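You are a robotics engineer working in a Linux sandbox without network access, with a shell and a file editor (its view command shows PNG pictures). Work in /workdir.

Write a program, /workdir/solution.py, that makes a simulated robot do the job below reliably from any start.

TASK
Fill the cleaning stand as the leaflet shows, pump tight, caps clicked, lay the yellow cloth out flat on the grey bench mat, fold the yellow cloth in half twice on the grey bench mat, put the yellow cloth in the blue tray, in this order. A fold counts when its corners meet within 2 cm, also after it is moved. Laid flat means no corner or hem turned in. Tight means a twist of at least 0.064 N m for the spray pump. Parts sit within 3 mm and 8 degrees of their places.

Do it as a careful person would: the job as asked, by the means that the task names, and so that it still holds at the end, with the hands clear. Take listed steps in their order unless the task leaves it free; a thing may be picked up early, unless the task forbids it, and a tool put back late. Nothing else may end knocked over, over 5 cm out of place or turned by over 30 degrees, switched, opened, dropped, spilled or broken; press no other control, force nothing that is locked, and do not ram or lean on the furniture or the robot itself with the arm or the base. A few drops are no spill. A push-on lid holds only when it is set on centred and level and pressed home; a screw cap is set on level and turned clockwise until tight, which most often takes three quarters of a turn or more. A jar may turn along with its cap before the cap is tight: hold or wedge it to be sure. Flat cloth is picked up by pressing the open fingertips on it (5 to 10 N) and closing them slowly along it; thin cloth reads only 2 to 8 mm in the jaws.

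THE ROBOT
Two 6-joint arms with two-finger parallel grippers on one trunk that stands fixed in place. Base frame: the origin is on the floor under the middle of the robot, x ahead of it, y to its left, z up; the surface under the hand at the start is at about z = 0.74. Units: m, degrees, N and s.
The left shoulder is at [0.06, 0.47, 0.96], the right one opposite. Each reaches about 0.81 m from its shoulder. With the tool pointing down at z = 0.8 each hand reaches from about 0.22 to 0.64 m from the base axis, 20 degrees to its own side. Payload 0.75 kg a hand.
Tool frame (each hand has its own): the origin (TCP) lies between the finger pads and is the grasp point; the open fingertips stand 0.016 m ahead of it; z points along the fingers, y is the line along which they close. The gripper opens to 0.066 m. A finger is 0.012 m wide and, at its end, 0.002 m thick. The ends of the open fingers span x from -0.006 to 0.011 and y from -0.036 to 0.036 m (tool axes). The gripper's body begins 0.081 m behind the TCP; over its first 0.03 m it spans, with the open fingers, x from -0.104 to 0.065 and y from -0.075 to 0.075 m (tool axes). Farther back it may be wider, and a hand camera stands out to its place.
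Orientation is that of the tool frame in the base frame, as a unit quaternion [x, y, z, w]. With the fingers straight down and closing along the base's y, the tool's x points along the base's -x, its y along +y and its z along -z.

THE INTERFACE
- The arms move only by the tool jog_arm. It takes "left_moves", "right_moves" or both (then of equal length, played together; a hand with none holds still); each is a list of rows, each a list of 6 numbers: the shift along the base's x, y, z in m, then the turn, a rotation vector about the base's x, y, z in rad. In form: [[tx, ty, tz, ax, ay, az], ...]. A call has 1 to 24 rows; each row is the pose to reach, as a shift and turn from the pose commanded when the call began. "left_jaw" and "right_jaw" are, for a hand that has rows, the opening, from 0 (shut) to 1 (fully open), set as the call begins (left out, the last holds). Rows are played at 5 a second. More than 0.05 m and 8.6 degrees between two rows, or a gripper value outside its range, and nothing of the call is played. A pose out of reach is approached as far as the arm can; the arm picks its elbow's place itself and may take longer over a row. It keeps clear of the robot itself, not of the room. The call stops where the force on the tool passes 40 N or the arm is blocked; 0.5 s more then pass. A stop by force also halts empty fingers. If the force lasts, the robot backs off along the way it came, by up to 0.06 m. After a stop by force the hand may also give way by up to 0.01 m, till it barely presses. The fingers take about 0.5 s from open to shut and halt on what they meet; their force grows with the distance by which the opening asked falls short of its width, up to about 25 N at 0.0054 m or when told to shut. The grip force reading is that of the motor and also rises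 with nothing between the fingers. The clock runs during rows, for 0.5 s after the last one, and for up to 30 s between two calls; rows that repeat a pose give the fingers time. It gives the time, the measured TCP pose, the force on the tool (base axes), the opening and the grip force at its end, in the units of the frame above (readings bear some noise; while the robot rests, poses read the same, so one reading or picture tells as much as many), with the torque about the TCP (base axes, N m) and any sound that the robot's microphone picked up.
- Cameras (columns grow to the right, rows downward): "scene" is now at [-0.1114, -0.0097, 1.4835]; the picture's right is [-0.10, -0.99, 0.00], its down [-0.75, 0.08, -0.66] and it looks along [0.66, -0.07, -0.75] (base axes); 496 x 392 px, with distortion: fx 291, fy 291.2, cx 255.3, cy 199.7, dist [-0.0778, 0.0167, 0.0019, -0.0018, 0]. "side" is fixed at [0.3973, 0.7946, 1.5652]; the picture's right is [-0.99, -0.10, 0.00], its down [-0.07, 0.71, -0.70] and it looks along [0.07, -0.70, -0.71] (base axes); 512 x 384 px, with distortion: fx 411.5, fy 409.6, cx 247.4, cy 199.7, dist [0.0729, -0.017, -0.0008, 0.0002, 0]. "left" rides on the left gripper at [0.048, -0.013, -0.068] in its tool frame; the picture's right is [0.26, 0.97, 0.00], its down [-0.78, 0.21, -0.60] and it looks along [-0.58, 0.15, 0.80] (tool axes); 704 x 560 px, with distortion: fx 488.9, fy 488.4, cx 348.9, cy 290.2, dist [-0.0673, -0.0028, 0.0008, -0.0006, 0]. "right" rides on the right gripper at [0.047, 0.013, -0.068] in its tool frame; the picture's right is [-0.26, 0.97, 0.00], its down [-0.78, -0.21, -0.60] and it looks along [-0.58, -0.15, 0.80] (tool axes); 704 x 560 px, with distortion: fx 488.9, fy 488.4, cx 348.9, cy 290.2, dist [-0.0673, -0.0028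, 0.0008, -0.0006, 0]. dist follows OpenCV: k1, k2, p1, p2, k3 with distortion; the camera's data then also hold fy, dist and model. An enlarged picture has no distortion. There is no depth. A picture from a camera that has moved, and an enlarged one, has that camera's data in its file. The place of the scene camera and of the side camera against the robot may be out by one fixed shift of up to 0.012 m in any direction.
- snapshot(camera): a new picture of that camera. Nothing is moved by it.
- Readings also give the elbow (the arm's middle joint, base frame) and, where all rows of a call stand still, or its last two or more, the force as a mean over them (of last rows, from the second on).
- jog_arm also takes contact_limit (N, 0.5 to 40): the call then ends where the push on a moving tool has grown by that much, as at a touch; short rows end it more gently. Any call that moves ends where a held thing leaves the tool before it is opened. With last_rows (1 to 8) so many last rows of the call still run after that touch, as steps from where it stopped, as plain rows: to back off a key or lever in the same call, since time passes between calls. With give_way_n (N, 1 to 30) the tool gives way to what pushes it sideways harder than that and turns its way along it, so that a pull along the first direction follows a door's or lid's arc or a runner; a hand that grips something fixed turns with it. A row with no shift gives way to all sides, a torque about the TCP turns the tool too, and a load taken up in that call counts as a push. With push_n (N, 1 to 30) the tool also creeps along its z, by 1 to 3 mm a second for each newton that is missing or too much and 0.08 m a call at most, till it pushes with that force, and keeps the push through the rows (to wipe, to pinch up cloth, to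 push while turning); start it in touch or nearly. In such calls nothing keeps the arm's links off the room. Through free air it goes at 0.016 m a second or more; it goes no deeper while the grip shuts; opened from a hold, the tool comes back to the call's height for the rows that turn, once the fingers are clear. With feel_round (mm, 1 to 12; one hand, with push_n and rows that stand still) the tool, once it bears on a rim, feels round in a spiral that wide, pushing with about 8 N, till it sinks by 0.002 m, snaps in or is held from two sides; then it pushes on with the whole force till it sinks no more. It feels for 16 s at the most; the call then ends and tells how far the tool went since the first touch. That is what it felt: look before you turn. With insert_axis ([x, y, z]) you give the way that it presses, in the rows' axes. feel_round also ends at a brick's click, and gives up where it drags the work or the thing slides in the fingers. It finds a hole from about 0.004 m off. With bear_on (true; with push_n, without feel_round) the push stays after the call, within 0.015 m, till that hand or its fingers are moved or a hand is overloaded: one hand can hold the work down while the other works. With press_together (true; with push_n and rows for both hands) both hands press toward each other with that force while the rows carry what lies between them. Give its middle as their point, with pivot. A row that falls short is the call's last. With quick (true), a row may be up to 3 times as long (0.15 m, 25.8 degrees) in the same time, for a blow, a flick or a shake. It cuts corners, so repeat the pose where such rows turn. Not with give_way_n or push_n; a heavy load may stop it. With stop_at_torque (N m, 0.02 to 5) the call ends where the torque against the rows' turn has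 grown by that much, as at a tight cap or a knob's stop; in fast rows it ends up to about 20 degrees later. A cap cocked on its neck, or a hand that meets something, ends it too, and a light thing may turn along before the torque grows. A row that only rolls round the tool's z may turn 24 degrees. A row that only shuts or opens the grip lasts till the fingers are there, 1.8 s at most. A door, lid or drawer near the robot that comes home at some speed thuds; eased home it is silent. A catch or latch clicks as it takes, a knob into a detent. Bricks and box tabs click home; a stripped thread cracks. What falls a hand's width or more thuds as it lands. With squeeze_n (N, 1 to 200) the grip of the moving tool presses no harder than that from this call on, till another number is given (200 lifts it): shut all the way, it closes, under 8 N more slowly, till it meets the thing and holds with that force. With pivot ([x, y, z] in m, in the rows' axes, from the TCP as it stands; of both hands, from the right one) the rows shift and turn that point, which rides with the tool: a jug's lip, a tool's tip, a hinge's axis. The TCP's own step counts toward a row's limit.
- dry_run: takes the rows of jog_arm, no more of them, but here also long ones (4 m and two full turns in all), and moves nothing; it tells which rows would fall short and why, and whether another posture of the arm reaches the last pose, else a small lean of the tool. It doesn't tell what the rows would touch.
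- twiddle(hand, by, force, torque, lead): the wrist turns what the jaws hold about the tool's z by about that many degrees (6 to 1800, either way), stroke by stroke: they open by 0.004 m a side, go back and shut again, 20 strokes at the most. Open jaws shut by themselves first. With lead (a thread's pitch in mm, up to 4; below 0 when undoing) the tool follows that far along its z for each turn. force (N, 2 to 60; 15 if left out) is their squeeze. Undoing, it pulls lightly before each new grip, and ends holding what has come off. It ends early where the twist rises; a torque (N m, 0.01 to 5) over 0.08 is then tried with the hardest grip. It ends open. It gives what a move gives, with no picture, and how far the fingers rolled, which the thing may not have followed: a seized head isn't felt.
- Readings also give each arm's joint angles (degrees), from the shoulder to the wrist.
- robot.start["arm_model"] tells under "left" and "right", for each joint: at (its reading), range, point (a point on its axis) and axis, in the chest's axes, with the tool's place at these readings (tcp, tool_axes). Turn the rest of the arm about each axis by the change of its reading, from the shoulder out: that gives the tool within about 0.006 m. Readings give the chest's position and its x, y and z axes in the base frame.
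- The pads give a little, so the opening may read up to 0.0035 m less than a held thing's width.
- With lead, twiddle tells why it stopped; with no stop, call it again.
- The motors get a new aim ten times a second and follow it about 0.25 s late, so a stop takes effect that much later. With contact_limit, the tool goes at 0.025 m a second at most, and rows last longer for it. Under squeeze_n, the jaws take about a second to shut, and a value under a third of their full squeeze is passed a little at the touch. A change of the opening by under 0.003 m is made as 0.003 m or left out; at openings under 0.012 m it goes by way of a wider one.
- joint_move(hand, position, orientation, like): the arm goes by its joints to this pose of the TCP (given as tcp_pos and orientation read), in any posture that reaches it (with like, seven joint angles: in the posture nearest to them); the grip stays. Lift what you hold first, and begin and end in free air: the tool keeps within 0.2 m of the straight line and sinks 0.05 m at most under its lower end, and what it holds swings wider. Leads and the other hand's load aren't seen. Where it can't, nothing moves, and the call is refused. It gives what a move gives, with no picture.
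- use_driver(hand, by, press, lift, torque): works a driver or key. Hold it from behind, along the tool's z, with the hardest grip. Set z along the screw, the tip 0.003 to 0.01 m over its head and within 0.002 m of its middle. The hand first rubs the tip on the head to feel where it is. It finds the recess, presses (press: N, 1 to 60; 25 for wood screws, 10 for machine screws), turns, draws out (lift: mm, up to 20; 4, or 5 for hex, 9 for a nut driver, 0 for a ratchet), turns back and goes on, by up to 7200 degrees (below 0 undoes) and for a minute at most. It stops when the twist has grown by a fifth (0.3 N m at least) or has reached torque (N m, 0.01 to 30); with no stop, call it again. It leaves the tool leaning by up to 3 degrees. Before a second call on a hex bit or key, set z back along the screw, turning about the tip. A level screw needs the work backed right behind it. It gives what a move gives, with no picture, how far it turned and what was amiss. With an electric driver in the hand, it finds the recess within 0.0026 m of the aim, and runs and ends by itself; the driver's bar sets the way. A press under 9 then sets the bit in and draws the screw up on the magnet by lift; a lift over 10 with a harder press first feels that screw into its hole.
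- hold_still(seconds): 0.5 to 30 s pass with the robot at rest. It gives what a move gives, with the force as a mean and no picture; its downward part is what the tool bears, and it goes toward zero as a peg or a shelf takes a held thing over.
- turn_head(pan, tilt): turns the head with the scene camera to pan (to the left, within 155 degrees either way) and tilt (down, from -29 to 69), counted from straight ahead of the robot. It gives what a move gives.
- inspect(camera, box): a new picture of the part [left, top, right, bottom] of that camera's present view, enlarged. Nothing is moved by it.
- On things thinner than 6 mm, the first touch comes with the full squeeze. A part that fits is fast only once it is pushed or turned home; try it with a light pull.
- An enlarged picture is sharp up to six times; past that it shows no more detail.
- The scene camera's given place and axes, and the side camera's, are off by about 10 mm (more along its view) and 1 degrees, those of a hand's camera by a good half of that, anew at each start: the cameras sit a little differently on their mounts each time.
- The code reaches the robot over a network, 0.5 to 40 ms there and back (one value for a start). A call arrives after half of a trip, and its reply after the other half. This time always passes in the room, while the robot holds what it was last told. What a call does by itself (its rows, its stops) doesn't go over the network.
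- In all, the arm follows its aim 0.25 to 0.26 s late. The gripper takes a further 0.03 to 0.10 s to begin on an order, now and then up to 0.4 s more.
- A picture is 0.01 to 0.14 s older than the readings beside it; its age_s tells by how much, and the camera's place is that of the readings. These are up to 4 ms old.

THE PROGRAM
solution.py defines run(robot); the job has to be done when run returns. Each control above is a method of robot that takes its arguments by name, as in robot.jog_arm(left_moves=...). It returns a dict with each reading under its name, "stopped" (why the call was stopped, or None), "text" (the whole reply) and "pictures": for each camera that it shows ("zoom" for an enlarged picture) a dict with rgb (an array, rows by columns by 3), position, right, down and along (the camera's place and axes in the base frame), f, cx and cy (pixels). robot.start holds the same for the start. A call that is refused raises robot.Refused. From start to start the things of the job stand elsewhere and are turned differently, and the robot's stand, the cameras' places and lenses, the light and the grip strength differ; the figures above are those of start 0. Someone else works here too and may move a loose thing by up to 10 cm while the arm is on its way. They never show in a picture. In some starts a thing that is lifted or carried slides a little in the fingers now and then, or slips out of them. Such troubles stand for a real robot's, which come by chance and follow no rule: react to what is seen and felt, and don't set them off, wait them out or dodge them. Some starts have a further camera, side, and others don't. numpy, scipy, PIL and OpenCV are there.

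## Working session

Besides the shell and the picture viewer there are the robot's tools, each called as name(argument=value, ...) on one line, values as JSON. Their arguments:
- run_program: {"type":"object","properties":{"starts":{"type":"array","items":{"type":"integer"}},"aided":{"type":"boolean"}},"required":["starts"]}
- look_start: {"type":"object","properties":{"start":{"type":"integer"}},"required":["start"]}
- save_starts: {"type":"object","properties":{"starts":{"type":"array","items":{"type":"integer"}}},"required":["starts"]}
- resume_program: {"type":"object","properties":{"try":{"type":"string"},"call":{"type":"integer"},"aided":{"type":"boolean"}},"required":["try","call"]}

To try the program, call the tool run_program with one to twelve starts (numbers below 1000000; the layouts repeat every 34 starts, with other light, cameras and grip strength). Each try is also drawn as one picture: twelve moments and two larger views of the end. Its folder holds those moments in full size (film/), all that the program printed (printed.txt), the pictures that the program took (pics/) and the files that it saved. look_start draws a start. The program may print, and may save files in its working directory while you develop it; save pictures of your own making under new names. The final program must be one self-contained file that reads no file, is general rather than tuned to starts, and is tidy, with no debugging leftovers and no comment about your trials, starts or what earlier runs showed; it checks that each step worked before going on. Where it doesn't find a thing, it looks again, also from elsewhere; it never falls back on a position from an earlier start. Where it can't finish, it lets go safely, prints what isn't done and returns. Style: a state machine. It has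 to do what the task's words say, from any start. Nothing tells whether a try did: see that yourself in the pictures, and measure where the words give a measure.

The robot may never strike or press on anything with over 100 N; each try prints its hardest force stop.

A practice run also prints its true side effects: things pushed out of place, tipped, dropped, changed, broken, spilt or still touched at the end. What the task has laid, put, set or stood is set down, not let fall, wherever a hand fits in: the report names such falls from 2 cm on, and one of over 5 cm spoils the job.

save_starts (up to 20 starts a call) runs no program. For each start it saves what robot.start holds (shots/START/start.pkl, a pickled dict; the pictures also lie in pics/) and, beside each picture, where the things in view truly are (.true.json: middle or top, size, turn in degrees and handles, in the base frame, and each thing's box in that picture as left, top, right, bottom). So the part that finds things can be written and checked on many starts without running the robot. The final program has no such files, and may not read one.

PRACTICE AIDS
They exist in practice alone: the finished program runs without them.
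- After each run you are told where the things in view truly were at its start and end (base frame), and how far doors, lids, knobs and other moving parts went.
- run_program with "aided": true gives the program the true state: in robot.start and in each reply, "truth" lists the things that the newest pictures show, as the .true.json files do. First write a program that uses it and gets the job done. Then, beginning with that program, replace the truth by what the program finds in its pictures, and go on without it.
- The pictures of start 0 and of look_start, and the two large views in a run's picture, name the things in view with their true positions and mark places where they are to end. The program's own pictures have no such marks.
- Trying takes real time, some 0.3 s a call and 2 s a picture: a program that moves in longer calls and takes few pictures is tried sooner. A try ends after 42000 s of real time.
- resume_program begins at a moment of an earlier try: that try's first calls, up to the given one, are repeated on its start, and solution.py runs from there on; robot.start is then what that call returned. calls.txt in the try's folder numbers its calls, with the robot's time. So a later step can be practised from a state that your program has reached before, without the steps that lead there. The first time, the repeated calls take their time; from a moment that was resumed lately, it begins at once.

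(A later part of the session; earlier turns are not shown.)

run_program(starts=[39,42,62,87,91,97,112,66,50], aided=true)

```text
start 39: the program ran to its end; ended at 788 s after 630 calls; force stops 3, the hardest at 40 N; side effects: none; picture: runs/021_start39/film.png
truly, at the start (base frame, m): spray bottle middle [0.492, 0.138, 0.781], turned -24.0 degrees; swab tube middle [0.49, 0.33, 0.778], turned -118.0 degrees; dust blower middle [0.366, 0.1, 0.799], turned 122.0 degrees; dust brush middle [0.375, 0.348, 0.799], turned -60.0 degrees; spray pump middle [0.369, 0.214, 0.753], turned -164.0 degrees; blue cap middle [0.436, 0.428, 0.751], turned -172.0 degrees; green cap middle [0.289, -0.018, 0.748], turned 124.0 degrees; yellow cloth middle [0.54, -0.092, 0.759], its own corners [[0.506, 0.003, 0.743], [0.564, -0.082, 0.743], [0.663, -0.16, 0.743], [0.508, -0.087, 0.76]], 31% lying open; grey bench mat top [0.595, -0.02, 0.74], turned -90.0 degrees; care tray top [0.445, -0.332, 0.744], turned -90.0 degrees; drilled block middle [0.39, 0.322, 0.772], turned -60.0 degrees; blue tray middle [0.445, -0.332, 0.751], turned -90.0 degrees; leaflet middle [0.688, 0.2, 0.873], turned -101.0 degrees
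truly, at the end (base frame, m): spray bottle middle [0.549, 0.307, 0.786], turned -10.0 degrees; swab tube middle [0.549, 0.223, 0.783], turned -178.0 degrees; dust blower middle [0.549, 0.178, 0.804], turned 74.0 degrees; dust brush middle [0.549, 0.259, 0.8], turned -108.0 degrees; spray pump middle [0.549, 0.307, 0.803], turned 125.0 degrees; blue cap middle [0.549, 0.307, 0.841], turned 176.0 degrees; green cap middle [0.549, 0.223, 0.819], turned 114.0 degrees; yellow cloth middle [0.414, -0.262, 0.76], its own corners [[0.28, -0.221, 0.743], [0.325, -0.23, 0.743], [0.494, -0.402, 0.749], [0.499, -0.394, 0.756]], 38% lying open; grey bench mat top [0.595, -0.02, 0.74], turned -90.0 degrees; care tray top [0.445, -0.332, 0.744], turned -90.0 degrees; phone frame middle [0.345, 0.595, 0.756], turned -90.0 degrees; glass back middle [0.45, 0.595, 0.753], turned -90.0 degrees; large parts board middle [0.464, 0.595, 0.746], turned -90.0 degrees; thumb nut middle [0.385, 0.757, 0.751], turned -90.0 degrees; blue tray middle [0.445, -0.332, 0.751], turned -90.0 degrees; press bar middle [0.313, 0.845, 0.756], turned -90.0 degrees

start 42: the program ran to its end; ended at 11 s after 9 calls; force stops 0; side effects: none; picture: runs/021_start42/film.png
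truly, at the start (base frame, m): spray bottle middle [0.364, -0.03, 0.781], turned 83.0 degrees; swab tube middle [0.516, -0.089, 0.778], turned 148.0 degrees; dust blower middle [0.307, 0.033, 0.799], turned 104.0 degrees; dust brush middle [0.297, 0.297, 0.799], turned -105.0 degrees; spray pump middle [0.441, 0.132, 0.753], turned -107.0 degrees; blue cap middle [0.299, 0.101, 0.751], turned -134.0 degrees; green cap middle [0.368, 0.198, 0.748], turned -93.0 degrees; yellow cloth middle [0.477, -0.208, 0.758], its own corners [[0.453, -0.118, 0.743], [0.508, -0.197, 0.743], [0.59, -0.309, 0.753], [0.354, -0.204, 0.743]], 35% lying open; grey bench mat top [0.545, -0.12, 0.74], turned -90.0 degrees; care tray top [0.395, -0.432, 0.744], turned -90.0 degrees; drilled block middle [0.29, 0.268, 0.772], turned -105.0 degrees; leaflet middle [0.715, 0.057, 0.873], turned -101.0 degrees; blue tray middle [0.395, -0.432, 0.751], turned -90.0 degrees
truly, at the end (base frame, m): spray bottle middle [0.364, -0.03, 0.781], turned 83.0 degrees; swab tube middle [0.516, -0.089, 0.778], turned 148.0 degrees; dust blower middle [0.307, 0.033, 0.799], turned 104.0 degrees; dust brush middle [0.297, 0.297, 0.799], turned -105.0 degrees; spray pump middle [0.441, 0.132, 0.753], turned -107.0 degrees; blue cap middle [0.299, 0.101, 0.751], turned -134.0 degrees; green cap middle [0.368, 0.198, 0.748], turned -93.0 degrees; yellow cloth middle [0.477, -0.208, 0.758], its own corners [[0.453, -0.118, 0.743], [0.508, -0.197, 0.743], [0.59, -0.309, 0.753], [0.354, -0.204, 0.743]], 35% lying open; grey bench mat top [0.545, -0.12, 0.74], turned -90.0 degrees; care tray top [0.395, -0.432, 0.744], turned -90.0 degrees; phone frame middle [0.295, 0.495, 0.756], turned -90.0 degrees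; thumb nut middle [0.335, 0.657, 0.751], turned -90.0 degrees; glass back middle [0.4, 0.495, 0.753], turned -90.0 degrees; large parts board middle [0.414, 0.495, 0.746], turned -90.0 degrees; press bar middle [0.263, 0.745, 0.756], turned -90.0 degrees; press parts board middle [0.303, 0.745, 0.746], turned -90.0 degrees

start 62: the program ran to its end; ended at 786 s after 660 calls; force stops 5, the hardest at 40 N; side effects: none; picture: runs/021_start62/film.png
truly, at the start (base frame, m): spray bottle middle [0.394, 0.102, 0.781], turned 34.0 degrees; swab tube middle [0.277, 0.028, 0.778], turned 76.0 degrees; dust blower middle [0.448, 0.259, 0.799], turned -24.0 degrees; dust brush middle [0.37, 0.294, 0.799], turned -90.0 degrees; spray pump middle [0.358, -0.053, 0.753], turned 177.0 degrees; blue cap middle [0.521, 0.022, 0.751], turned 102.0 degrees; green cap middle [0.318, 0.379, 0.748], turned -13.0 degrees; yellow cloth middle [0.53, -0.111, 0.76], its own corners [[0.494, -0.021, 0.743], [0.559, -0.106, 0.743], [0.658, -0.178, 0.744], [0.463, -0.088, 0.751]], 26% lying open; grey bench mat top [0.595, -0.07, 0.74], turned -90.0 degrees; care tray top [0.445, -0.382, 0.744], turned -90.0 degrees; drilled block middle [0.37, 0.264, 0.772], turned -90.0 degrees; blue tray middle [0.445, -0.382, 0.751], turned -90.0 degrees; leaflet middle [0.73, 0.111, 0.873], turned -102.0 degrees
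truly, at the end (base frame, m): spray bottle middle [0.549, 0.257, 0.786], turned -101.0 degrees; swab tube middle [0.549, 0.173, 0.783], turned 53.0 degrees; dust blower middle [0.549, 0.12, 0.816], turned 29.0 degrees; dust brush middle [0.549, 0.209, 0.8], turned -138.0 degrees; spray pump middle [0.549, 0.257, 0.803], turned 9.0 degrees; blue cap middle [0.549, 0.257, 0.841], turned 142.0 degrees; green cap middle [0.549, 0.173, 0.819], turned -61.0 degrees; yellow cloth middle [0.531, -0.111, 0.76], its own corners [[0.498, -0.005, 0.743], [0.559, -0.106, 0.743], [0.658, -0.178, 0.744], [0.462, -0.088, 0.751]], 26% lying open; grey bench mat top [0.595, -0.07, 0.74], turned -90.0 degrees; care tray top [0.445, -0.382, 0.744], turned -90.0 degrees; phone frame middle [0.345, 0.545, 0.756], turned -90.0 degrees; thumb nut middle [0.385, 0.707, 0.751], turned -90.0 degrees; glass back middle [0.45, 0.545, 0.753], turned -90.0 degrees; large parts board middle [0.463, 0.545, 0.746], turned -90.0 degrees; press bar middle [0.313, 0.795, 0.756], turned -90.0 degrees; blue tray middle [0.445, -0.382, 0.751], turned -90.0 degrees

start 87: the program ran to its end; ended at 830 s after 639 calls; force stops 5, the hardest at 40 N; side effects: none; picture: runs/021_start87/film.png
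truly, at the start (base frame, m): spray bottle middle [0.426, 0.348, 0.781], turned -175.0 degrees; swab tube middle [0.379, 0.115, 0.778], turned -125.0 degrees; dust blower middle [0.489, 0.276, 0.799], turned 63.0 degrees; dust brush middle [0.293, 0.269, 0.799], turned -85.0 degrees; spray pump middle [0.378, 0.339, 0.751], turned -105.0 degrees; blue cap middle [0.435, 0.163, 0.751], turned 122.0 degrees; green cap middle [0.479, 0.029, 0.748], turned 143.0 degrees; yellow cloth middle [0.409, -0.135, 0.761], its own corners [[0.372, -0.052, 0.743], [0.435, -0.129, 0.743], [0.534, -0.214, 0.743], [0.341, -0.11, 0.75]], 25% lying open; grey bench mat top [0.595, -0.07, 0.74], turned -90.0 degrees; care tray top [0.445, -0.382, 0.744], turned -90.0 degrees; drilled block middle [0.295, 0.24, 0.772], turned -85.0 degrees; blue tray middle [0.445, -0.382, 0.751], turned -90.0 degrees; phone frame middle [0.345, 0.545, 0.756], turned -90.0 degrees; glass back middle [0.45, 0.545, 0.753], turned -90.0 degrees; large parts board middle [0.463, 0.545, 0.746], turned -90.0 degrees
truly, at the end (base frame, m): spray bottle middle [0.549, 0.257, 0.786], turned -7.0 degrees; swab tube middle [0.549, 0.173, 0.783], turned -172.0 degrees; dust blower middle [0.549, 0.127, 0.804], turned -177.0 degrees; dust brush middle [0.549, 0.209, 0.8], turned -122.0 degrees; spray pump middle [0.549, 0.257, 0.803], turned 165.0 degrees; blue cap middle [0.549, 0.257, 0.841], turned 138.0 degrees; green cap middle [0.549, 0.173, 0.819], turned 96.0 degrees; yellow cloth middle [0.318, -0.05, 0.755], its own corners [[0.264, -0.126, 0.79], [0.409, -0.136, 0.753], [0.406, -0.142, 0.743], [0.258, -0.117, 0.774]], 33% lying open; grey bench mat top [0.595, -0.07, 0.74], turned -90.0 degrees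; care tray top [0.445, -0.382, 0.744], turned -90.0 degrees; phone frame middle [0.345, 0.545, 0.756], turned -90.0 degrees; thumb nut middle [0.385, 0.707, 0.751], turned -90.0 degrees; glass back middle [0.45, 0.545, 0.753], turned -90.0 degrees; press bar middle [0.313, 0.795, 0.756], turned -90.0 degrees; large parts board middle [0.463, 0.545, 0.746], turned -90.0 degrees; blue tray middle [0.445, -0.382, 0.751], turned -90.0 degrees

start 91: the program ran to its end; ended at 819 s after 654 calls; force stops 1, the hardest at 40 N; side effects: none; picture: runs/021_start91/film.png
truly, at the start (base frame, m): spray bottle middle [0.446, 0.171, 0.781], turned 177.0 degrees; swab tube middle [0.447, 0.224, 0.778], turned 171.0 degrees; dust blower middle [0.512, 0.417, 0.799], turned 139.0 degrees; dust brush middle [0.302, 0.427, 0.799], turned -95.0 degrees; spray pump middle [0.358, 0.068, 0.753], turned 88.0 degrees; blue cap middle [0.382, 0.308, 0.751], turned -134.0 degrees; green cap middle [0.472, 0.328, 0.748], turned 168.0 degrees; yellow cloth middle [0.454, -0.029, 0.763], its own corners [[0.425, 0.052, 0.743], [0.48, -0.029, 0.743], [0.575, -0.106, 0.753], [0.34, -0.008, 0.749]], 23% lying open; grey bench mat top [0.595, 0.03, 0.74], turned -90.0 degrees; care tray top [0.445, -0.282, 0.744], turned -90.0 degrees; blue tray middle [0.445, -0.282, 0.751], turned -90.0 degrees; drilled block middle [0.299, 0.397, 0.772], turned -95.0 degrees
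truly, at the end (base frame, m): spray bottle middle [0.549, 0.357, 0.786], turned 150.0 degrees; swab tube middle [0.549, 0.273, 0.783], turned 112.0 degrees; dust blower middle [0.548, 0.226, 0.804], turned -125.0 degrees; dust brush middle [0.55, 0.309, 0.8], turned -155.0 degrees; spray pump middle [0.549, 0.357, 0.803], turned -147.0 degrees; blue cap middle [0.549, 0.357, 0.841], turned -116.0 degrees; green cap middle [0.549, 0.273, 0.819], turned 94.0 degrees; yellow cloth middle [0.38, -0.066, 0.752], its own corners [[0.49, -0.141, 0.744], [0.49, -0.145, 0.748], [0.321, -0.134, 0.78], [0.314, -0.135, 0.764]], 34% lying open; grey bench mat top [0.595, 0.03, 0.74], turned -90.0 degrees; care tray top [0.445, -0.282, 0.744], turned -90.0 degrees; phone frame middle [0.345, 0.645, 0.756], turned -90.0 degrees; drilled block middle [0.3, 0.397, 0.772], turned -96.0 degrees; glass back middle [0.45, 0.645, 0.753], turned -90.0 degrees; large parts board middle [0.464, 0.645, 0.746], turned -90.0 degrees; thumb nut middle [0.385, 0.807, 0.751], turned -90.0 degrees; blue tray middle [0.445, -0.282, 0.751], turned -90.0 degrees

start 97: the program ran to its end; ended at 770 s after 667 calls; force stops 6, the hardest at 40 N; side effects: none; picture: runs/021_start97/film.png
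truly, at the start (base frame, m): spray bottle middle [0.298, 0.258, 0.781], turned -45.0 degrees; swab tube middle [0.597, -0.057, 0.778], turned 147.0 degrees; dust blower middle [0.584, 0.257, 0.799], turned -140.0 degrees; dust brush middle [0.41, 0.259, 0.799], turned -114.0 degrees; spray pump middle [0.428, 0.017, 0.753], turned -140.0 degrees; blue cap middle [0.455, 0.112, 0.751], turned 14.0 degrees; green cap middle [0.348, -0.052, 0.748], turned 71.0 degrees; yellow cloth middle [0.499, -0.243, 0.759], its own corners [[0.453, -0.156, 0.743], [0.536, -0.24, 0.743], [0.624, -0.334, 0.743], [0.381, -0.285, 0.743]], 36% lying open; grey bench mat top [0.595, -0.17, 0.74], turned -90.0 degrees; care tray top [0.445, -0.482, 0.744], turned -90.0 degrees; drilled block middle [0.398, 0.232, 0.772], turned -114.0 degrees; phone frame middle [0.345, 0.445, 0.756], turned -90.0 degrees
truly, at the end (base frame, m): spray bottle middle [0.549, 0.157, 0.786], turned -64.0 degrees; swab tube middle [0.549, 0.072, 0.783], turned -45.0 degrees; dust blower middle [0.584, 0.257, 0.799], turned -140.0 degrees; dust brush middle [0.549, 0.109, 0.8], turned -138.0 degrees; spray pump middle [0.549, 0.157, 0.803], turned -140.0 degrees; blue cap middle [0.549, 0.157, 0.841], turned 29.0 degrees; green cap middle [0.549, 0.072, 0.82], turned 48.0 degrees; yellow cloth middle [0.499, -0.243, 0.759], its own corners [[0.453, -0.156, 0.743], [0.536, -0.24, 0.743], [0.624, -0.334, 0.743], [0.381, -0.285, 0.743]], 36% lying open; grey bench mat top [0.595, -0.17, 0.74], turned -90.0 degrees; care tray top [0.445, -0.482, 0.744], turned -90.0 degrees; press bar middle [0.313, 0.695, 0.756], turned -90.0 degrees; phone frame middle [0.345, 0.445, 0.756], turned -90.0 degrees; thumb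 nut middle [0.385, 0.607, 0.751], turned -90.0 degrees; press parts board middle [0.353, 0.695, 0.746], turned -90.0 degrees; blue tray middle [0.445, -0.482, 0.751], turned -90.0 degrees; glass back middle [0.45, 0.445, 0.753], turned -90.0 degrees

start 112: the program ran to its end; ended at 776 s after 605 calls; force stops 2, the hardest at 40 N; side effects: none; picture: runs/021_start112/film.png
truly, at the start (base frame, m): spray bottle middle [0.407, -0.151, 0.781], turned 90.0 degrees; swab tube middle [0.346, -0.009, 0.778], turned 175.0 degrees; dust blower middle [0.291, -0.055, 0.799], turned -78.0 degrees; dust brush middle [0.319, 0.206, 0.799], turned -103.0 degrees; spray pump middle [0.513, 0.239, 0.753], turned -179.0 degrees; blue cap middle [0.531, -0.099, 0.751], turned 111.0 degrees; green cap middle [0.401, 0.222, 0.748], turned 126.0 degrees; yellow cloth middle [0.481, -0.236, 0.761], its own corners [[0.46, -0.155, 0.743], [0.509, -0.239, 0.743], [0.593, -0.323, 0.751], [0.371, -0.202, 0.746]], 24% lying open; grey bench mat top [0.595, -0.17, 0.74], turned -90.0 degrees; care tray top [0.445, -0.482, 0.744], turned -90.0 degrees; drilled block middle [0.312, 0.176, 0.772], turned -103.0 degrees; blue tray middle [0.445, -0.482, 0.751], turned -90.0 degrees; leaflet middle [0.705, -0.081, 0.873], turned -90.0 degrees
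truly, at the end (base frame, m): spray bottle middle [0.549, 0.157, 0.786], turned 48.0 degrees; swab tube middle [0.549, 0.073, 0.783], turned -126.0 degrees; dust blower middle [0.549, 0.027, 0.804], turned 138.0 degrees; dust brush middle [0.549, 0.109, 0.8], turned -139.0 degrees; spray pump middle [0.549, 0.157, 0.803], turned 34.0 degrees; blue cap middle [0.549, 0.157, 0.841], turned 130.0 degrees; green cap middle [0.549, 0.073, 0.819], turned 84.0 degrees; yellow cloth middle [0.401, -0.184, 0.746], its own corners [[0.36, -0.219, 0.743], [0.405, -0.374, 0.752], [0.598, -0.156, 0.746], [0.387, -0.056, 0.743]], 78% lying open; grey bench mat top [0.595, -0.17, 0.74], turned -90.0 degrees; care tray top [0.445, -0.482, 0.744], turned -90.0 degrees; press bar middle [0.313, 0.695, 0.756], turned -90.0 degrees; thumb nut middle [0.385, 0.607, 0.751], turned -90.0 degrees; phone frame middle [0.345, 0.445, 0.756], turned -90.0 degrees; press parts board middle [0.353, 0.695, 0.746], turned -90.0 degrees; blue tray middle [0.445, -0.482, 0.751], turned -90.0 degrees; press pad middle [0.385, 0.757, 0.754], turned -90.0 degrees

start 66: the program ran to its end; ended at 761 s after 636 calls; force stops 1, the hardest at 40 N; side effects: none; picture: runs/021_start66/film.png
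truly, at the start (base frame, m): spray bottle middle [0.544, 0.212, 0.781], turned -32.0 degrees; swab tube middle [0.467, 0.273, 0.778], turned -148.0 degrees; dust blower middle [0.35, 0.045, 0.799], turned -61.0 degrees; dust brush middle [0.351, 0.33, 0.799], turned -92.0 degrees; spray pump middle [0.474, 0.092, 0.753], turned 134.0 degrees; blue cap middle [0.34, 0.149, 0.751], turned -144.0 degrees; green cap middle [0.445, 0.36, 0.748], turned 90.0 degrees; yellow cloth middle [0.561, -0.073, 0.758], its own corners [[0.537, 0.018, 0.743], [0.592, -0.062, 0.743], [0.671, -0.175, 0.76], [0.438, -0.069, 0.743]], 35% lying open; grey bench mat top [0.645, -0.07, 0.74], turned -90.0 degrees; care tray top [0.495, -0.382, 0.744], turned -90.0 degrees; drilled block middle [0.35, 0.3, 0.772], turned -92.0 degrees; blue tray middle [0.495, -0.382, 0.751], turned -90.0 degrees; phone frame middle [0.395, 0.545, 0.756], turned -90.0 degrees; glass back middle [0.5, 0.545, 0.753], turned -90.0 degrees; leaflet middle [0.797, 0.166, 0.873], turned -97.0 degrees; large parts board middle [0.513, 0.545, 0.746], turned -90.0 degrees
truly, at the end (base frame, m): spray bottle middle [0.599, 0.257, 0.786], turned -39.0 degrees; swab tube middle [0.599, 0.173, 0.783], turned -6.0 degrees; dust blower middle [0.598, 0.128, 0.804], turned 106.0 degrees; dust brush middle [0.599, 0.209, 0.8], turned -148.0 degrees; spray pump middle [0.599, 0.257, 0.803], turned 87.0 degrees; blue cap middle [0.599, 0.257, 0.841], turned -121.0 degrees; green cap middle [0.599, 0.173, 0.819], turned 21.0 degrees; yellow cloth middle [0.465, -0.332, 0.755], its own corners [[0.32, -0.312, 0.743], [0.56, -0.461, 0.751], [0.561, -0.461, 0.757], [0.314, -0.309, 0.748]], 46% lying open; grey bench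 mat top [0.645, -0.07, 0.74], turned -90.0 degrees; care tray top [0.495, -0.382, 0.744], turned -90.0 degrees; phone frame middle [0.395, 0.545, 0.756], turned -90.0 degrees; thumb nut middle [0.435, 0.707, 0.751], turned -90.0 degrees; press bar middle [0.363, 0.795, 0.756], turned -90.0 degrees; glass back middle [0.5, 0.545, 0.753], turned -90.0 degrees; drilled block middle [0.351, 0.301, 0.772], turned -92.0 degrees; large parts board middle [0.513, 0.545, 0.746], turned -90.0 degrees

start 50: the program ran to its end; ended at 786 s after 533 calls; force stops 0; side effects: none; picture: runs/021_start50/film.png
truly, at the start (base frame, m): spray bottle middle [0.403, 0.169, 0.781], turned -62.0 degrees; swab tube middle [0.44, 0.035, 0.778], turned 96.0 degrees; dust blower middle [0.542, 0.306, 0.799], turned 155.0 degrees; dust brush middle [0.357, 0.306, 0.799], turned -89.0 degrees; spray pump middle [0.436, 0.264, 0.753], turned 95.0 degrees; blue cap middle [0.467, 0.165, 0.751], turned 140.0 degrees; green cap middle [0.487, 0.1, 0.748], turned -77.0 degrees; yellow cloth middle [0.496, -0.118, 0.758], its own corners [[0.467, -0.024, 0.743], [0.532, -0.101, 0.743], [0.611, -0.211, 0.771], [0.37, -0.138, 0.743]], 37% lying open; grey bench mat top [0.645, -0.07, 0.74], turned -90.0 degrees; care tray top [0.495, -0.382, 0.744], turned -90.0 degrees; drilled block middle [0.357, 0.276, 0.772], turned -89.0 degrees; blue tray middle [0.495, -0.382, 0.751], turned -90.0 degrees
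truly, at the end (base frame, m): spray bottle middle [0.599, 0.257, 0.786], turned -26.0 degrees; swab tube middle [0.599, 0.173, 0.783], turned 60.0 degrees; dust blower middle [0.598, 0.127, 0.804], turned 155.0 degrees; dust brush middle [0.599, 0.209, 0.8], turned -124.0 degrees; spray pump middle [0.436, 0.264, 0.753], turned 95.0 degrees; blue cap middle [0.467, 0.165, 0.751], turned 140.0 degrees; green cap middle [0.599, 0.173, 0.819], turned -124.0 degrees; yellow cloth middle [0.448, -0.117, 0.744], its own corners [[0.571, -0.274, 0.743], [0.612, 0.005, 0.743], [0.327, 0.053, 0.743], [0.368, -0.199, 0.743]], 95% lying open; grey bench mat top [0.645, -0.07, 0.74], turned -90.0 degrees; care tray top [0.495, -0.382, 0.744], turned -90.0 degrees; phone frame middle [0.395, 0.545, 0.756], turned -90.0 degrees; thumb nut middle [0.435, 0.707, 0.751], turned -90.0 degrees; press bar middle [0.363, 0.795, 0.756], turned -90.0 degrees; glass back middle [0.5, 0.545, 0.753], turned -90.0 degrees; large parts board middle [0.513, 0.545, 0.746], turned -90.0 degrees; blue tray middle [0.495, -0.382, 0.751], turned -90.0 degrees
```

```bash
cd /workdir/dev; cat t_hist.py; python3 t_hist.py 021 | cut -c1-900; echo; tail -20 ../runs/021_start42/notes.txt | cut -c1-200; python3 t_stat.py 021 | cut -c1-200
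```

```text
"""compact cloth history: t_hist.py RUN [starts]"""
import sys,re,glob
from harness import read_log
import numpy as np
for d in sorted(glob.glob(f'/workdir/runs/{sys.argv[1]}_start*')):
    if len(sys.argv)>2 and d.split('start')[-1] not in sys.argv[2:]: continue
    L=open(d+'/notes.txt').read().replace('\n ',' ').split('\n'); out=[]
    for l in L:
        m=re.match(r'\[(\d+) (\d+)s\] *(.*)',l)
        if not m: continue
        n,t,x=m.groups(); x=x.replace('np.float64','').replace('array','')
        if x.startswith('TRUE judge'): out.append('\n %s J%s'%(n,x.split()[3]) if 0 else '|%s J%s'%(n,x.split()[3]))
        elif x.startswith('SHAPE'): out.append('/'+re.search(r'area (\S+)',x).group(1)[1:4])
        elif x.startswith('ACTION'): out.append(' '+('P' if x.count('[')>2 else 'S' if 'True' in x else 'D'))
        elif x.startswith('Trouble'): out.append(' !'+x.split(': ')[-1][4:26])
        elif x.startswith('FOLD'): out.append(' F'+x.split()[1])
        elif x.startswith('STATE stow'): out.append(' stow')
        elif x.startswith('no plan'): out.append(' noplan')
        elif x.startswith('The job') or x.startswith('Not done') or x.startswith('Traceback'): out.append(' '+x[:30]+' %ss'%t)
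    P=None; mv=[]
    for k,(n,e) in enumerate(read_log(d)):
        for t in e.get('truth',[]):
            if t['name']=='blue tray':
                c=np.array(t['centre'])
                if P is not None and np.linalg.norm(c-P)>0.004: mv.append('%d:%d'%(k,np.linalg.norm(c-P)*1e3)); P=c
                if P is None: P=c
    print(d.split('start')[-1],''.join(out),'TRAY',mv if mv else '')
112  !stroke was cut short. !swab tube is not in it|332 J0.24/.22 D|350 J0.47/.45 P !cloth has slipped out |377 J0.48/.46 P|410 J0.83/.78 P|441 J1.0/.96 F1|478 J0.52/.47 !left hand cannot hold |526 J0.36/.29 S|547 J0.31/.28 P !held thing left the to|576 J0.25/.22 P|605 J0.78/.73 Not done: lay the cloth out fl 776s TRAY 
39  !stroke was cut short. !stroke was cut short. !stroke was cut short. !stroke was cut short. !stroke was cut short. !stroke was cut short.|394 J0.31/.29 P|430 J0.46/.44 D|451 J0.33/.33 P|482 J0.93/.91 P !cloth is not where it |495 J0.93/.91 P|528 J0.96/.94 F1|567 J0.52/.49 !se was out of reach. !se was out of reach.|605 J0.31/.25 stow|630 J0.38/.33 Not done: lay the cloth out fl 788s TRAY 
42  !se was out of reach. Traceback (most recent call la 11s TRAY 
50  !spray pump needs anoth !fingers did not get ro !fingers did not get ro !fingers did not get ro !fingers did not get ro !fingers did not get ro !fingers did not get ro !fingers did not get ro !fingers did not get ro|240 J0.37/.38 P|272 J0.99/.96 F1|309 J0.5/.48 !left hand cannot hold |352 J0.36/.29 S|372 J0.41/.40 P|402 J0.84/.81 P|428 J0.87/.84 P|454 J0.81/.80 D|472 J0.89/.86 P|501 J0.96/.94 P|533 J0.95/.92 Not done: mount the spray pump 786s TRAY 
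62  !spray pump is not wher !stroke was cut short. !stroke was cut short. !stroke was cut short. !stroke was cut short. !stroke was cut short. !stroke was cut short. !stroke was cut short. !stroke was cut short. !dust blower needs anot !dust blower needs anot !dust blower does not s !dust blower needs anot Not done: mount the dust blowe 786s TRAY 
66  !stroke was cut short. !stroke was cut short. !left hand finds no cle|494 J0.35/.35 P|528 J0.98/.96 F1|565 J0.52/.48 !left hand cannot hold |611 J0.35/.29 stow|636 J0.46/.41 Not done: lay the cloth out fl 761s TRAY 
87  !stroke was cut short. !stroke was cut short. !stroke was cut short. !stroke was cut short. !stroke was cut short. !stroke was cut short. !stroke was cut short. !stroke was cut short. !stroke was cut short. !stroke was cut short. !stroke was cut short. !stroke was cut short.|466 J0.25/.23 P|496 J0.83/.78 P|525 J1.0/.95 P|557 J0.98/.94 F1|594 J0.52/.47 !left hand cannot hold  Not done: tighten the spray pu 830s TRAY 
91  !stroke was cut short. !stroke was cut short. !stroke was cut short. !stroke was cut short. !stroke was cut short. !stroke was cut short.|378 J0.23/.22 P !held thing left the to|406 J0.25/.23 P !held thing left the to|445 J0.39/.37 P|474 J0.75/.71 P|505 J1.0/.95 P|535 J1.0/.96 F1|572 J0.52/.48|614 J0.5/.46 !left hand cannot hold  Not done: fold the cloth again 818s TRAY 
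97  !stroke was cut short. !stroke was cut short. !stroke was cut short. !fingers did not get ro !stroke was cut short. !stroke was cut short. !swab tube is not in it|667 J0.36/.35 Not done: click the green cap, 769s TRAY 

    ~~~~~~~~~~~~~~~~~~~~^^^^^^
  File "solution.py", line 1772, in withdraw
    self.park([hand])
    ~~~~~~~~~^^^^^^^^
  File "solution.py", line 1758, in park
    self.travel(away)
    ~~~~~~~~~~~^^^^^^
  File "solution.py", line 1746, in travel
    legs = self.planner.route(hand, arms[hand].pose, goal, max(arms[hand].width, width or 0), load)
  File "solution.py", line 1718, in route
    at_ends = [min(room(pose), 0.016) - 0.003 for pose in (start, goal)]
                   ~~~~^^^^^^
  File "solution.py", line 1715, in room
    own = self.bench.arm_room(hand, pose, width, ignore)
  File "solution.py", line 1589, in arm_room
    rest = rest[(rest[:, 2] < TABLE + 0.18) | (self.things["leaflet"].distance(rest) < 0.05)]
                                               ~~~~~~~~~~~^^^^^^^^^^^
KeyError: 'leaflet'

[9 11s] END wall 29 cpu 1
9 runs
spray bottle 8 / 8 err [-0.5  0.1 -2.6] [0.5 0.4 0.6] []
spray pump 7 / 7 err [-0.7  0.6 -2.3] [0.3 0.4 0.7] []
blue cap 7 / 7 err [-0.6  0.6 -1.7] [0.7 0.7 0.4] []
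dust brush 8 / 8 err [-0.4  0.4 -2.5] [0.5 0.3 1. ] []
swab tube 5 / 8 err [-0.3  0.4 -2.1] [0.3 0.5 0.9] [('21:112', 1, ' in its place.'), ('21:66', 0, 'o clear route.'), ('21:97', 1, ' in its place.')]
green cap 8 / 8 err [ 0.4  0.5 -1.1] [0.6 0.3 0.5] []
dust blower 5 / 7 err [-0.9  0.6 -2.9] [0.4 0.3 0.8] [('21:112', 2, ''), ('21:62', 2, ' another grip.')]
40 tighten: the stroke was cut short.
8 fetch: the fingers did not get round the spray pump.
3 mount: the dust blower needs another grip.
2 mount: the swab tube is not in its place.
1 survey: the move was stopped: a pose was out of reach.
1 fetch: the spray pump needs another grip.
1 fetch: the spray pump is not where it was.
1 mount: the dust blower does not sit right.
1 mount: the left hand finds no clear route.
1 tighten: the fingers did not get round the spray pump.
```

```bash
cd /workdir/dev
sed -n '/def grip_collar\|def tighten/,/def press_home/p' ../parts/p75_stand.py; cat > nt.py <<'EOF'
"""notes of a run, one entry a line: nt.py RUN_start from to [pattern]"""
import sys,re
r,s=sys.argv[1].split('_'); a,b=int(sys.argv[2]),int(sys.argv[3]); pat=sys.argv[4] if len(sys.argv)>4 else ''
for l in open(f'/workdir/runs/{r}_start{s}/notes.txt').read().replace('\n ',' ').split('\n'):
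    m=re.match(r'\[(\d+) ',l)
    if m and a<=int(m.group(1))<=b and re.search(pat,l): print(re.sub(' +',' ',l.replace('np.float64','').replace('array',''))[:190])
EOF
python3 nt.py 021_87 50 175
```

```text
    def tighten(self):
        """Screw the pump on till stroke after stroke sticks, or it is time to look at it; returns whether they did.

        A stroke that sticks only after some way counts half: the pump may just have come home, or the bottle has turned along.
        """
        self.use("left")
        grip, tools = self.screwing_stroke()
        first = self.hover_over(grip, tools[0], 0.014)
        tools = [tool.shifted(first.p - tools[0].p) for tool in tools]
        turned = 0
        while True:
            self.reach_round(grip, tools[0])
            self.close_on(grip, COLLAR_SQUEEZE)
            done = self.twist(tools)
            self.shake_off()
            turned += done * STROKE_STEP
            if self.stuck >= STUCK_STROKES or turned > TURN_BETWEEN_LOOKS * (1 + self.stuck):
                self.let_go(grip.opening(0.014))
                return self.stuck >= STUCK_STROKES
            self.cell.grip({self.hand: grip.opening(0.014)})
            self.cell.follow({self.hand: [tool.toward(tool * HOVER, 0.2) for tool in tools[done - 1::-1]]})

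    def screwed_down(self):
        """How far the pump has gone down the bottle's neck."""
        seat = self.bench.seat("spray pump")
        self.check_mount("spray pump", seat)
        return seat.p[2] - self.bench.things["spray pump"].pose.p[2]
[50 75s] STATE choose spray pump
[50 75s] STATE fetch spray pump
[52 77s] hover spray pump 0.7850877192982456 [ 0.44 -0.05 -1.87]
[53 78s] at [ 0.96 -0.48 1.69]
[54 80s] width 21.2 22.4
[55 81s] STATE mount spray pump
[59 87s] base 0.915
[59 87s] sight 0.0 0.915 [0. 0. 0.] [0.01 0.03 0.01]
[59 87s] in hand 0.8970588235294118 [ 0.62 -0.04 3.76] 3.296216085341305
[59 87s] ranged [0.86 0.9 ] [-0.1 0.33 0.13]
[60 89s] caught [-0.18 0.8 -2.11]
[61 92s] in [ 0.05 0.6 -1.42] 0.0
[65 96s] on seat spray pump 0.8333333333333334 0.73240846
[65 96s] mounted spray pump 0.8333333333333334 [-0.62 -0.36 -1.52] 0.6254970931074061
[65 96s] TRUE spray pump ([0.549, 0.257, 0.809], 0, 57.0, [0.765, 0.853]) ([0.549, 0.257, 0.786], 0, -114.0, [0.745, 0.827])
[65 96s] STATE choose spray pump
[65 96s] STATE tighten spray pump
[67 100s] hover spray pump 0.8223684210526315 [-0.93 1.18 -0.11]
[68 101s] at [-0.54 0.6 -2.13]
[69 103s] width 21.2 22.4
[70 104s] twisted 5 0.08 [ 0.93 -0.9 1.47] [-17.6 7.8 7.7] 0.0212
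[71 104s] TRUE twist Tz 0.08 lag 0.63 pump 26.0 bottle -116.0 rel 142.0 z 0.809 0.786 tilt 1 1
[72 106s] twisted 10 0.04 [ 3.29 -1.66 1.12] [-20.4 9. 10.7] 0.0214
[73 106s] TRUE twist Tz 0.05 lag 0.58 pump -13.0 bottle -118.0 rel 105.0 z 0.809 0.786 tilt 2 2
[74 108s] twisted 15 0.01 [ 5.91 -3.94 0.46] [-19. 10. 7.5] 0.0218
[75 108s] TRUE twist Tz 0.02 lag 0.11 pump -53.0 bottle -119.0 rel 66.0 z 0.809 0.787 tilt 5 5
[76 109s] twisted 20 -0.01 [ 0.7 -5.16 -0.1 ] [-12.3 7.7 5.6] 0.0218
[77 109s] TRUE twist Tz 0.0 lag 0.37 pump -91.0 bottle -120.0 rel 29.0 z 0.809 0.787 tilt 4 4
[78 111s] twisted 25 0.06 [-3.97 -1.62 -0.62] [-5. 5.8 6.3] 0.0218
[79 111s] TRUE twist Tz 0.07 lag 0.65 pump -130.0 bottle -121.0 rel -9.0 z 0.809 0.787 tilt 4 4
[80 112s] twisted 30 0.09 [-5.73 2.48 -0.66] [22.6 -8.8 -0.6] 0.022
[81 112s] TRUE twist Tz 0.09 lag 0.34 pump -170.0 bottle -120.0 rel -50.0 z 0.808 0.787 tilt 6 6
[82 114s] twisted 35 0.04 [-5.58 3.21 -0.97] [ 21. -10.9 0.7] 0.022
[83 114s] TRUE twist Tz 0.03 lag 0.63 pump 148.0 bottle -120.0 rel -92.0 z 0.808 0.787 tilt 6 6
[84 116s] twisted 40 0.05 [-3.03 4.63 -1.42] [12.7 -8.1 1. ] 0.0218
[85 116s] TRUE twist Tz 0.07 lag 0.48 pump 107.0 bottle -121.0 rel -132.0 z 0.808 0.787 tilt 5 5
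[86 116s] twisted 41 0.04 [-1.79 5.04 -1.73] [15. -9.7 0.7] 0.0218
[87 116s] TRUE twist Tz 0.05 lag 0.38 pump 99.0 bottle -121.0 rel -140.0 z 0.807 0.787 tilt 4 5
[93 122s] on seat spray pump 0.7635135135135135 0.5917255
[93 122s] mounted spray pump 0.7635135135135135 [-0.62 0.15 -3.16] 0.6563425820064228
[93 122s] screwed False 3.1596991855056267
[93 122s] TRUE spray pump ([0.549, 0.257, 0.806], 0, 100.0, [0.762, 0.85]) ([0.549, 0.257, 0.786], 0, -120.0, [0.745, 0.827])
[93 122s] STATE choose spray pump
[93 122s] STATE tighten spray pump
[97 134s] hover spray pump 0.8169934640522876 [-0.71 1.15 -0.44]
[98 136s] at [-0.77 0.93 -1.49]
[99 137s] width 21.6 22.4
[100 139s] twisted 5 -0.00 [ 6.68 -1.98 2.11] [-18. 6. 7.2] 0.0218
[101 139s] TRUE twist Tz 0.02 lag 0.26 pump 67.0 bottle -120.0 rel -173.0 z 0.807 0.787 tilt 5 5
[102 141s] twisted 10 -0.02 [ 6.51 -3.47 1.82] [-13.3 5.4 9.3] 0.022
[103 141s] TRUE twist Tz -0.01 lag 0.31 pump 28.0 bottle -120.0 rel 148.0 z 0.807 0.787 tilt 6 6
[104 142s] twisted 15 -0.01 [ 6.24 -3.5 1.12] [-14.3 9.4 4.6] 0.022
[105 142s] TRUE twist Tz -0.01 lag 0.18 pump -13.0 bottle -120.0 rel 107.0 z 0.807 0.787 tilt 6 6
[106 144s] twisted 20 0.01 [ 0.66 -5.13 0.63] [-16.8 9.7 1.5] 0.0218
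[107 144s] TRUE twist Tz 0.01 lag 0.22 pump -52.0 bottle -121.0 rel 69.0 z 0.806 0.787 tilt 4 4
[108 145s] twisted 25 0.06 [-3.44 -2.32 0.34] [ 5.5 -0.8 5. ] 0.0218
[109 145s] TRUE twist Tz 0.07 lag 0.59 pump -92.0 bottle -125.0 rel 33.0 z 0.806 0.787 tilt 4 4
[110 147s] twisted 30 0.06 [-4.96 0.56 -0.08] [20.9 -8.1 7.2] 0.0218
[111 147s] TRUE twist Tz 0.06 lag 0.21 pump -133.0 bottle -124.0 rel -9.0 z 0.806 0.787 tilt 4 4
[112 149s] twisted 35 0.06 [-5.29 3.33 -0.15] [ 29.4 -15.7 -1.8] 0.0218
[113 149s] TRUE twist Tz 0.07 lag 0.21 pump -174.0 bottle -121.0 rel -53.0 z 0.805 0.787 tilt 5 5
[114 150s] twisted 40 0.03 [-2.19 5.3 0.06] [ 20.6 -11.6 0.1] 0.0218
[115 150s] TRUE twist Tz 0.05 lag 0.19 pump 145.0 bottle -121.0 rel -94.0 z 0.805 0.788 tilt 5 5
[116 151s] twisted 41 0.06 [-1.63 5.5 0.11] [ 4.8 -3.7 -3.2] 0.0218
[117 151s] TRUE twist Tz 0.06 lag 0.72 pump 137.0 bottle -121.0 rel -102.0 z 0.806 0.788 tilt 5 5
[123 156s] on seat spray pump 0.8080808080808081 0.59081393
[123 156s] mounted spray pump 0.8080808080808081 [-0.68 0.23 -5.92] 0.8422385873722471
[123 156s] screwed False 5.917543223571409
[123 156s] TRUE spray pump ([0.549, 0.257, 0.804], 0, 136.0, [0.76, 0.848]) ([0.549, 0.257, 0.786], 0, -121.0, [0.745, 0.827])
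[123 156s] STATE choose spray pump
[123 156s] STATE tighten spray pump
[127 168s] hover spray pump 0.8169934640522876 [-0.81 1.23 -0.45]
[128 170s] at [-0.37 1.66 -2.57]
[129 172s] width 21.6 22.4
[130 173s] twisted 5 0.02 [ 6.69 -1.97 1.33] [-11.4 3.4 8.5] 0.0222
[131 173s] TRUE twist Tz 0.04 lag 0.39 pump 104.0 bottle -120.0 rel -136.0 z 0.805 0.787 tilt 5 6
[132 175s] twisted 10 0.08 [ 7.05 -2.19 1.15] [-9.1 4.7 10. ] 0.0224
[133 175s] TRUE twist Tz 0.09 lag 0.64 pump 67.0 bottle -120.0 rel -173.0 z 0.804 0.787 tilt 6 6
[134 176s] twisted 15 0.16 [ 3.68 -4.67 0.8 ] [-27.6 12.7 6.1] 0.022
[135 176s] TRUE twist Tz 0.16 lag 1.15 pump 52.0 bottle -120.0 rel 172.0 z 0.804 0.787 tilt 6 6
[136 178s] twisted 17 0.18 [ 0.49 -4.12 0.7 ] [-13.4 7.5 9.5] 0.0212
[137 178s] TRUE twist Tz 0.18 lag 0.93 pump 52.0 bottle -120.0 rel 172.0 z 0.804 0.787 tilt 6 6
[142 186s] at [-0.85 2.09 -1.86]
[143 188s] width 21.6 22.4
[144 189s] twisted 3 0.13 [ 4.72 -0.45 2.41] [-13.2 2.5 7. ] 0.0216
[145 189s] TRUE twist Tz 0.14 lag 0.73 pump 45.0 bottle -127.0 rel 172.0 z 0.804 0.787 tilt 3 3
[146 191s] twisted 6 0.06 [ 5. -4.45 2.13] [-17.1 3.2 7.5] 0.0216
[147 191s] TRUE twist Tz 0.08 lag 0.62 pump 35.0 bottle -137.0 rel 172.0 z 0.804 0.787 tilt 3 4
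[149 194s] Trouble in tighten: the stroke was cut short.
[149 194s] STATE recover spray pump
[156 202s] STATE choose spray pump
[156 202s] STATE tighten spray pump
[158 207s] hover spray pump 0.8618421052631579 [-0.1 0.24 -0.53]
[159 208s] at [-0.77 0.37 -2.85]
[160 210s] width 21.4 22.4
[161 211s] twisted 3 0.12 [ 3.94 -0.06 0.82] [-18.6 5.2 4.9] 0.0216
[162 211s] TRUE twist Tz 0.14 lag 0.93 pump 20.0 bottle -153.0 rel 173.0 z 0.804 0.787 tilt 3 3
[163 212s] twisted 6 0.05 [ 5.42 -4.37 1.13] [-23.3 7.1 5.8] 0.0218
[164 212s] TRUE twist Tz 0.06 lag 0.49 pump 17.0 bottle -155.0 rel 172.0 z 0.804 0.787 tilt 4 4
[165 214s] twisted 9 0.08 [ 3.69 -8.2 0.87] [-17.3 4.3 9.7] 0.0208
[166 214s] TRUE twist Tz 0.08 lag 0.51 pump 17.0 bottle -155.0 rel 172.0 z 0.804 0.787 tilt 4 4
[167 215s] < jog_arm stopped in row 3 (left hand): the force on the tool passed its limit at 40 N (the readings are from after the stop); the commanded pose is now the measured one | stops s
[168 216s] < jog_arm | stops so far: 1, the hardest at 40 N
[168 216s] Trouble in tighten: the stroke was cut short.
[168 216s] STATE recover spray pump
[169 218s] < jog_arm | stops so far: 1, the hardest at 40 N
[170 220s] < jog_arm | stops so far: 1, the hardest at 40 N
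[171 221s] < joint_move | stops so far: 1, the hardest at 40 N
[172 224s] < jog_arm | stops so far: 1, the hardest at 40 N
[175 224s] STATE choose spray pump
[175 224s] STATE tighten spray pump
```

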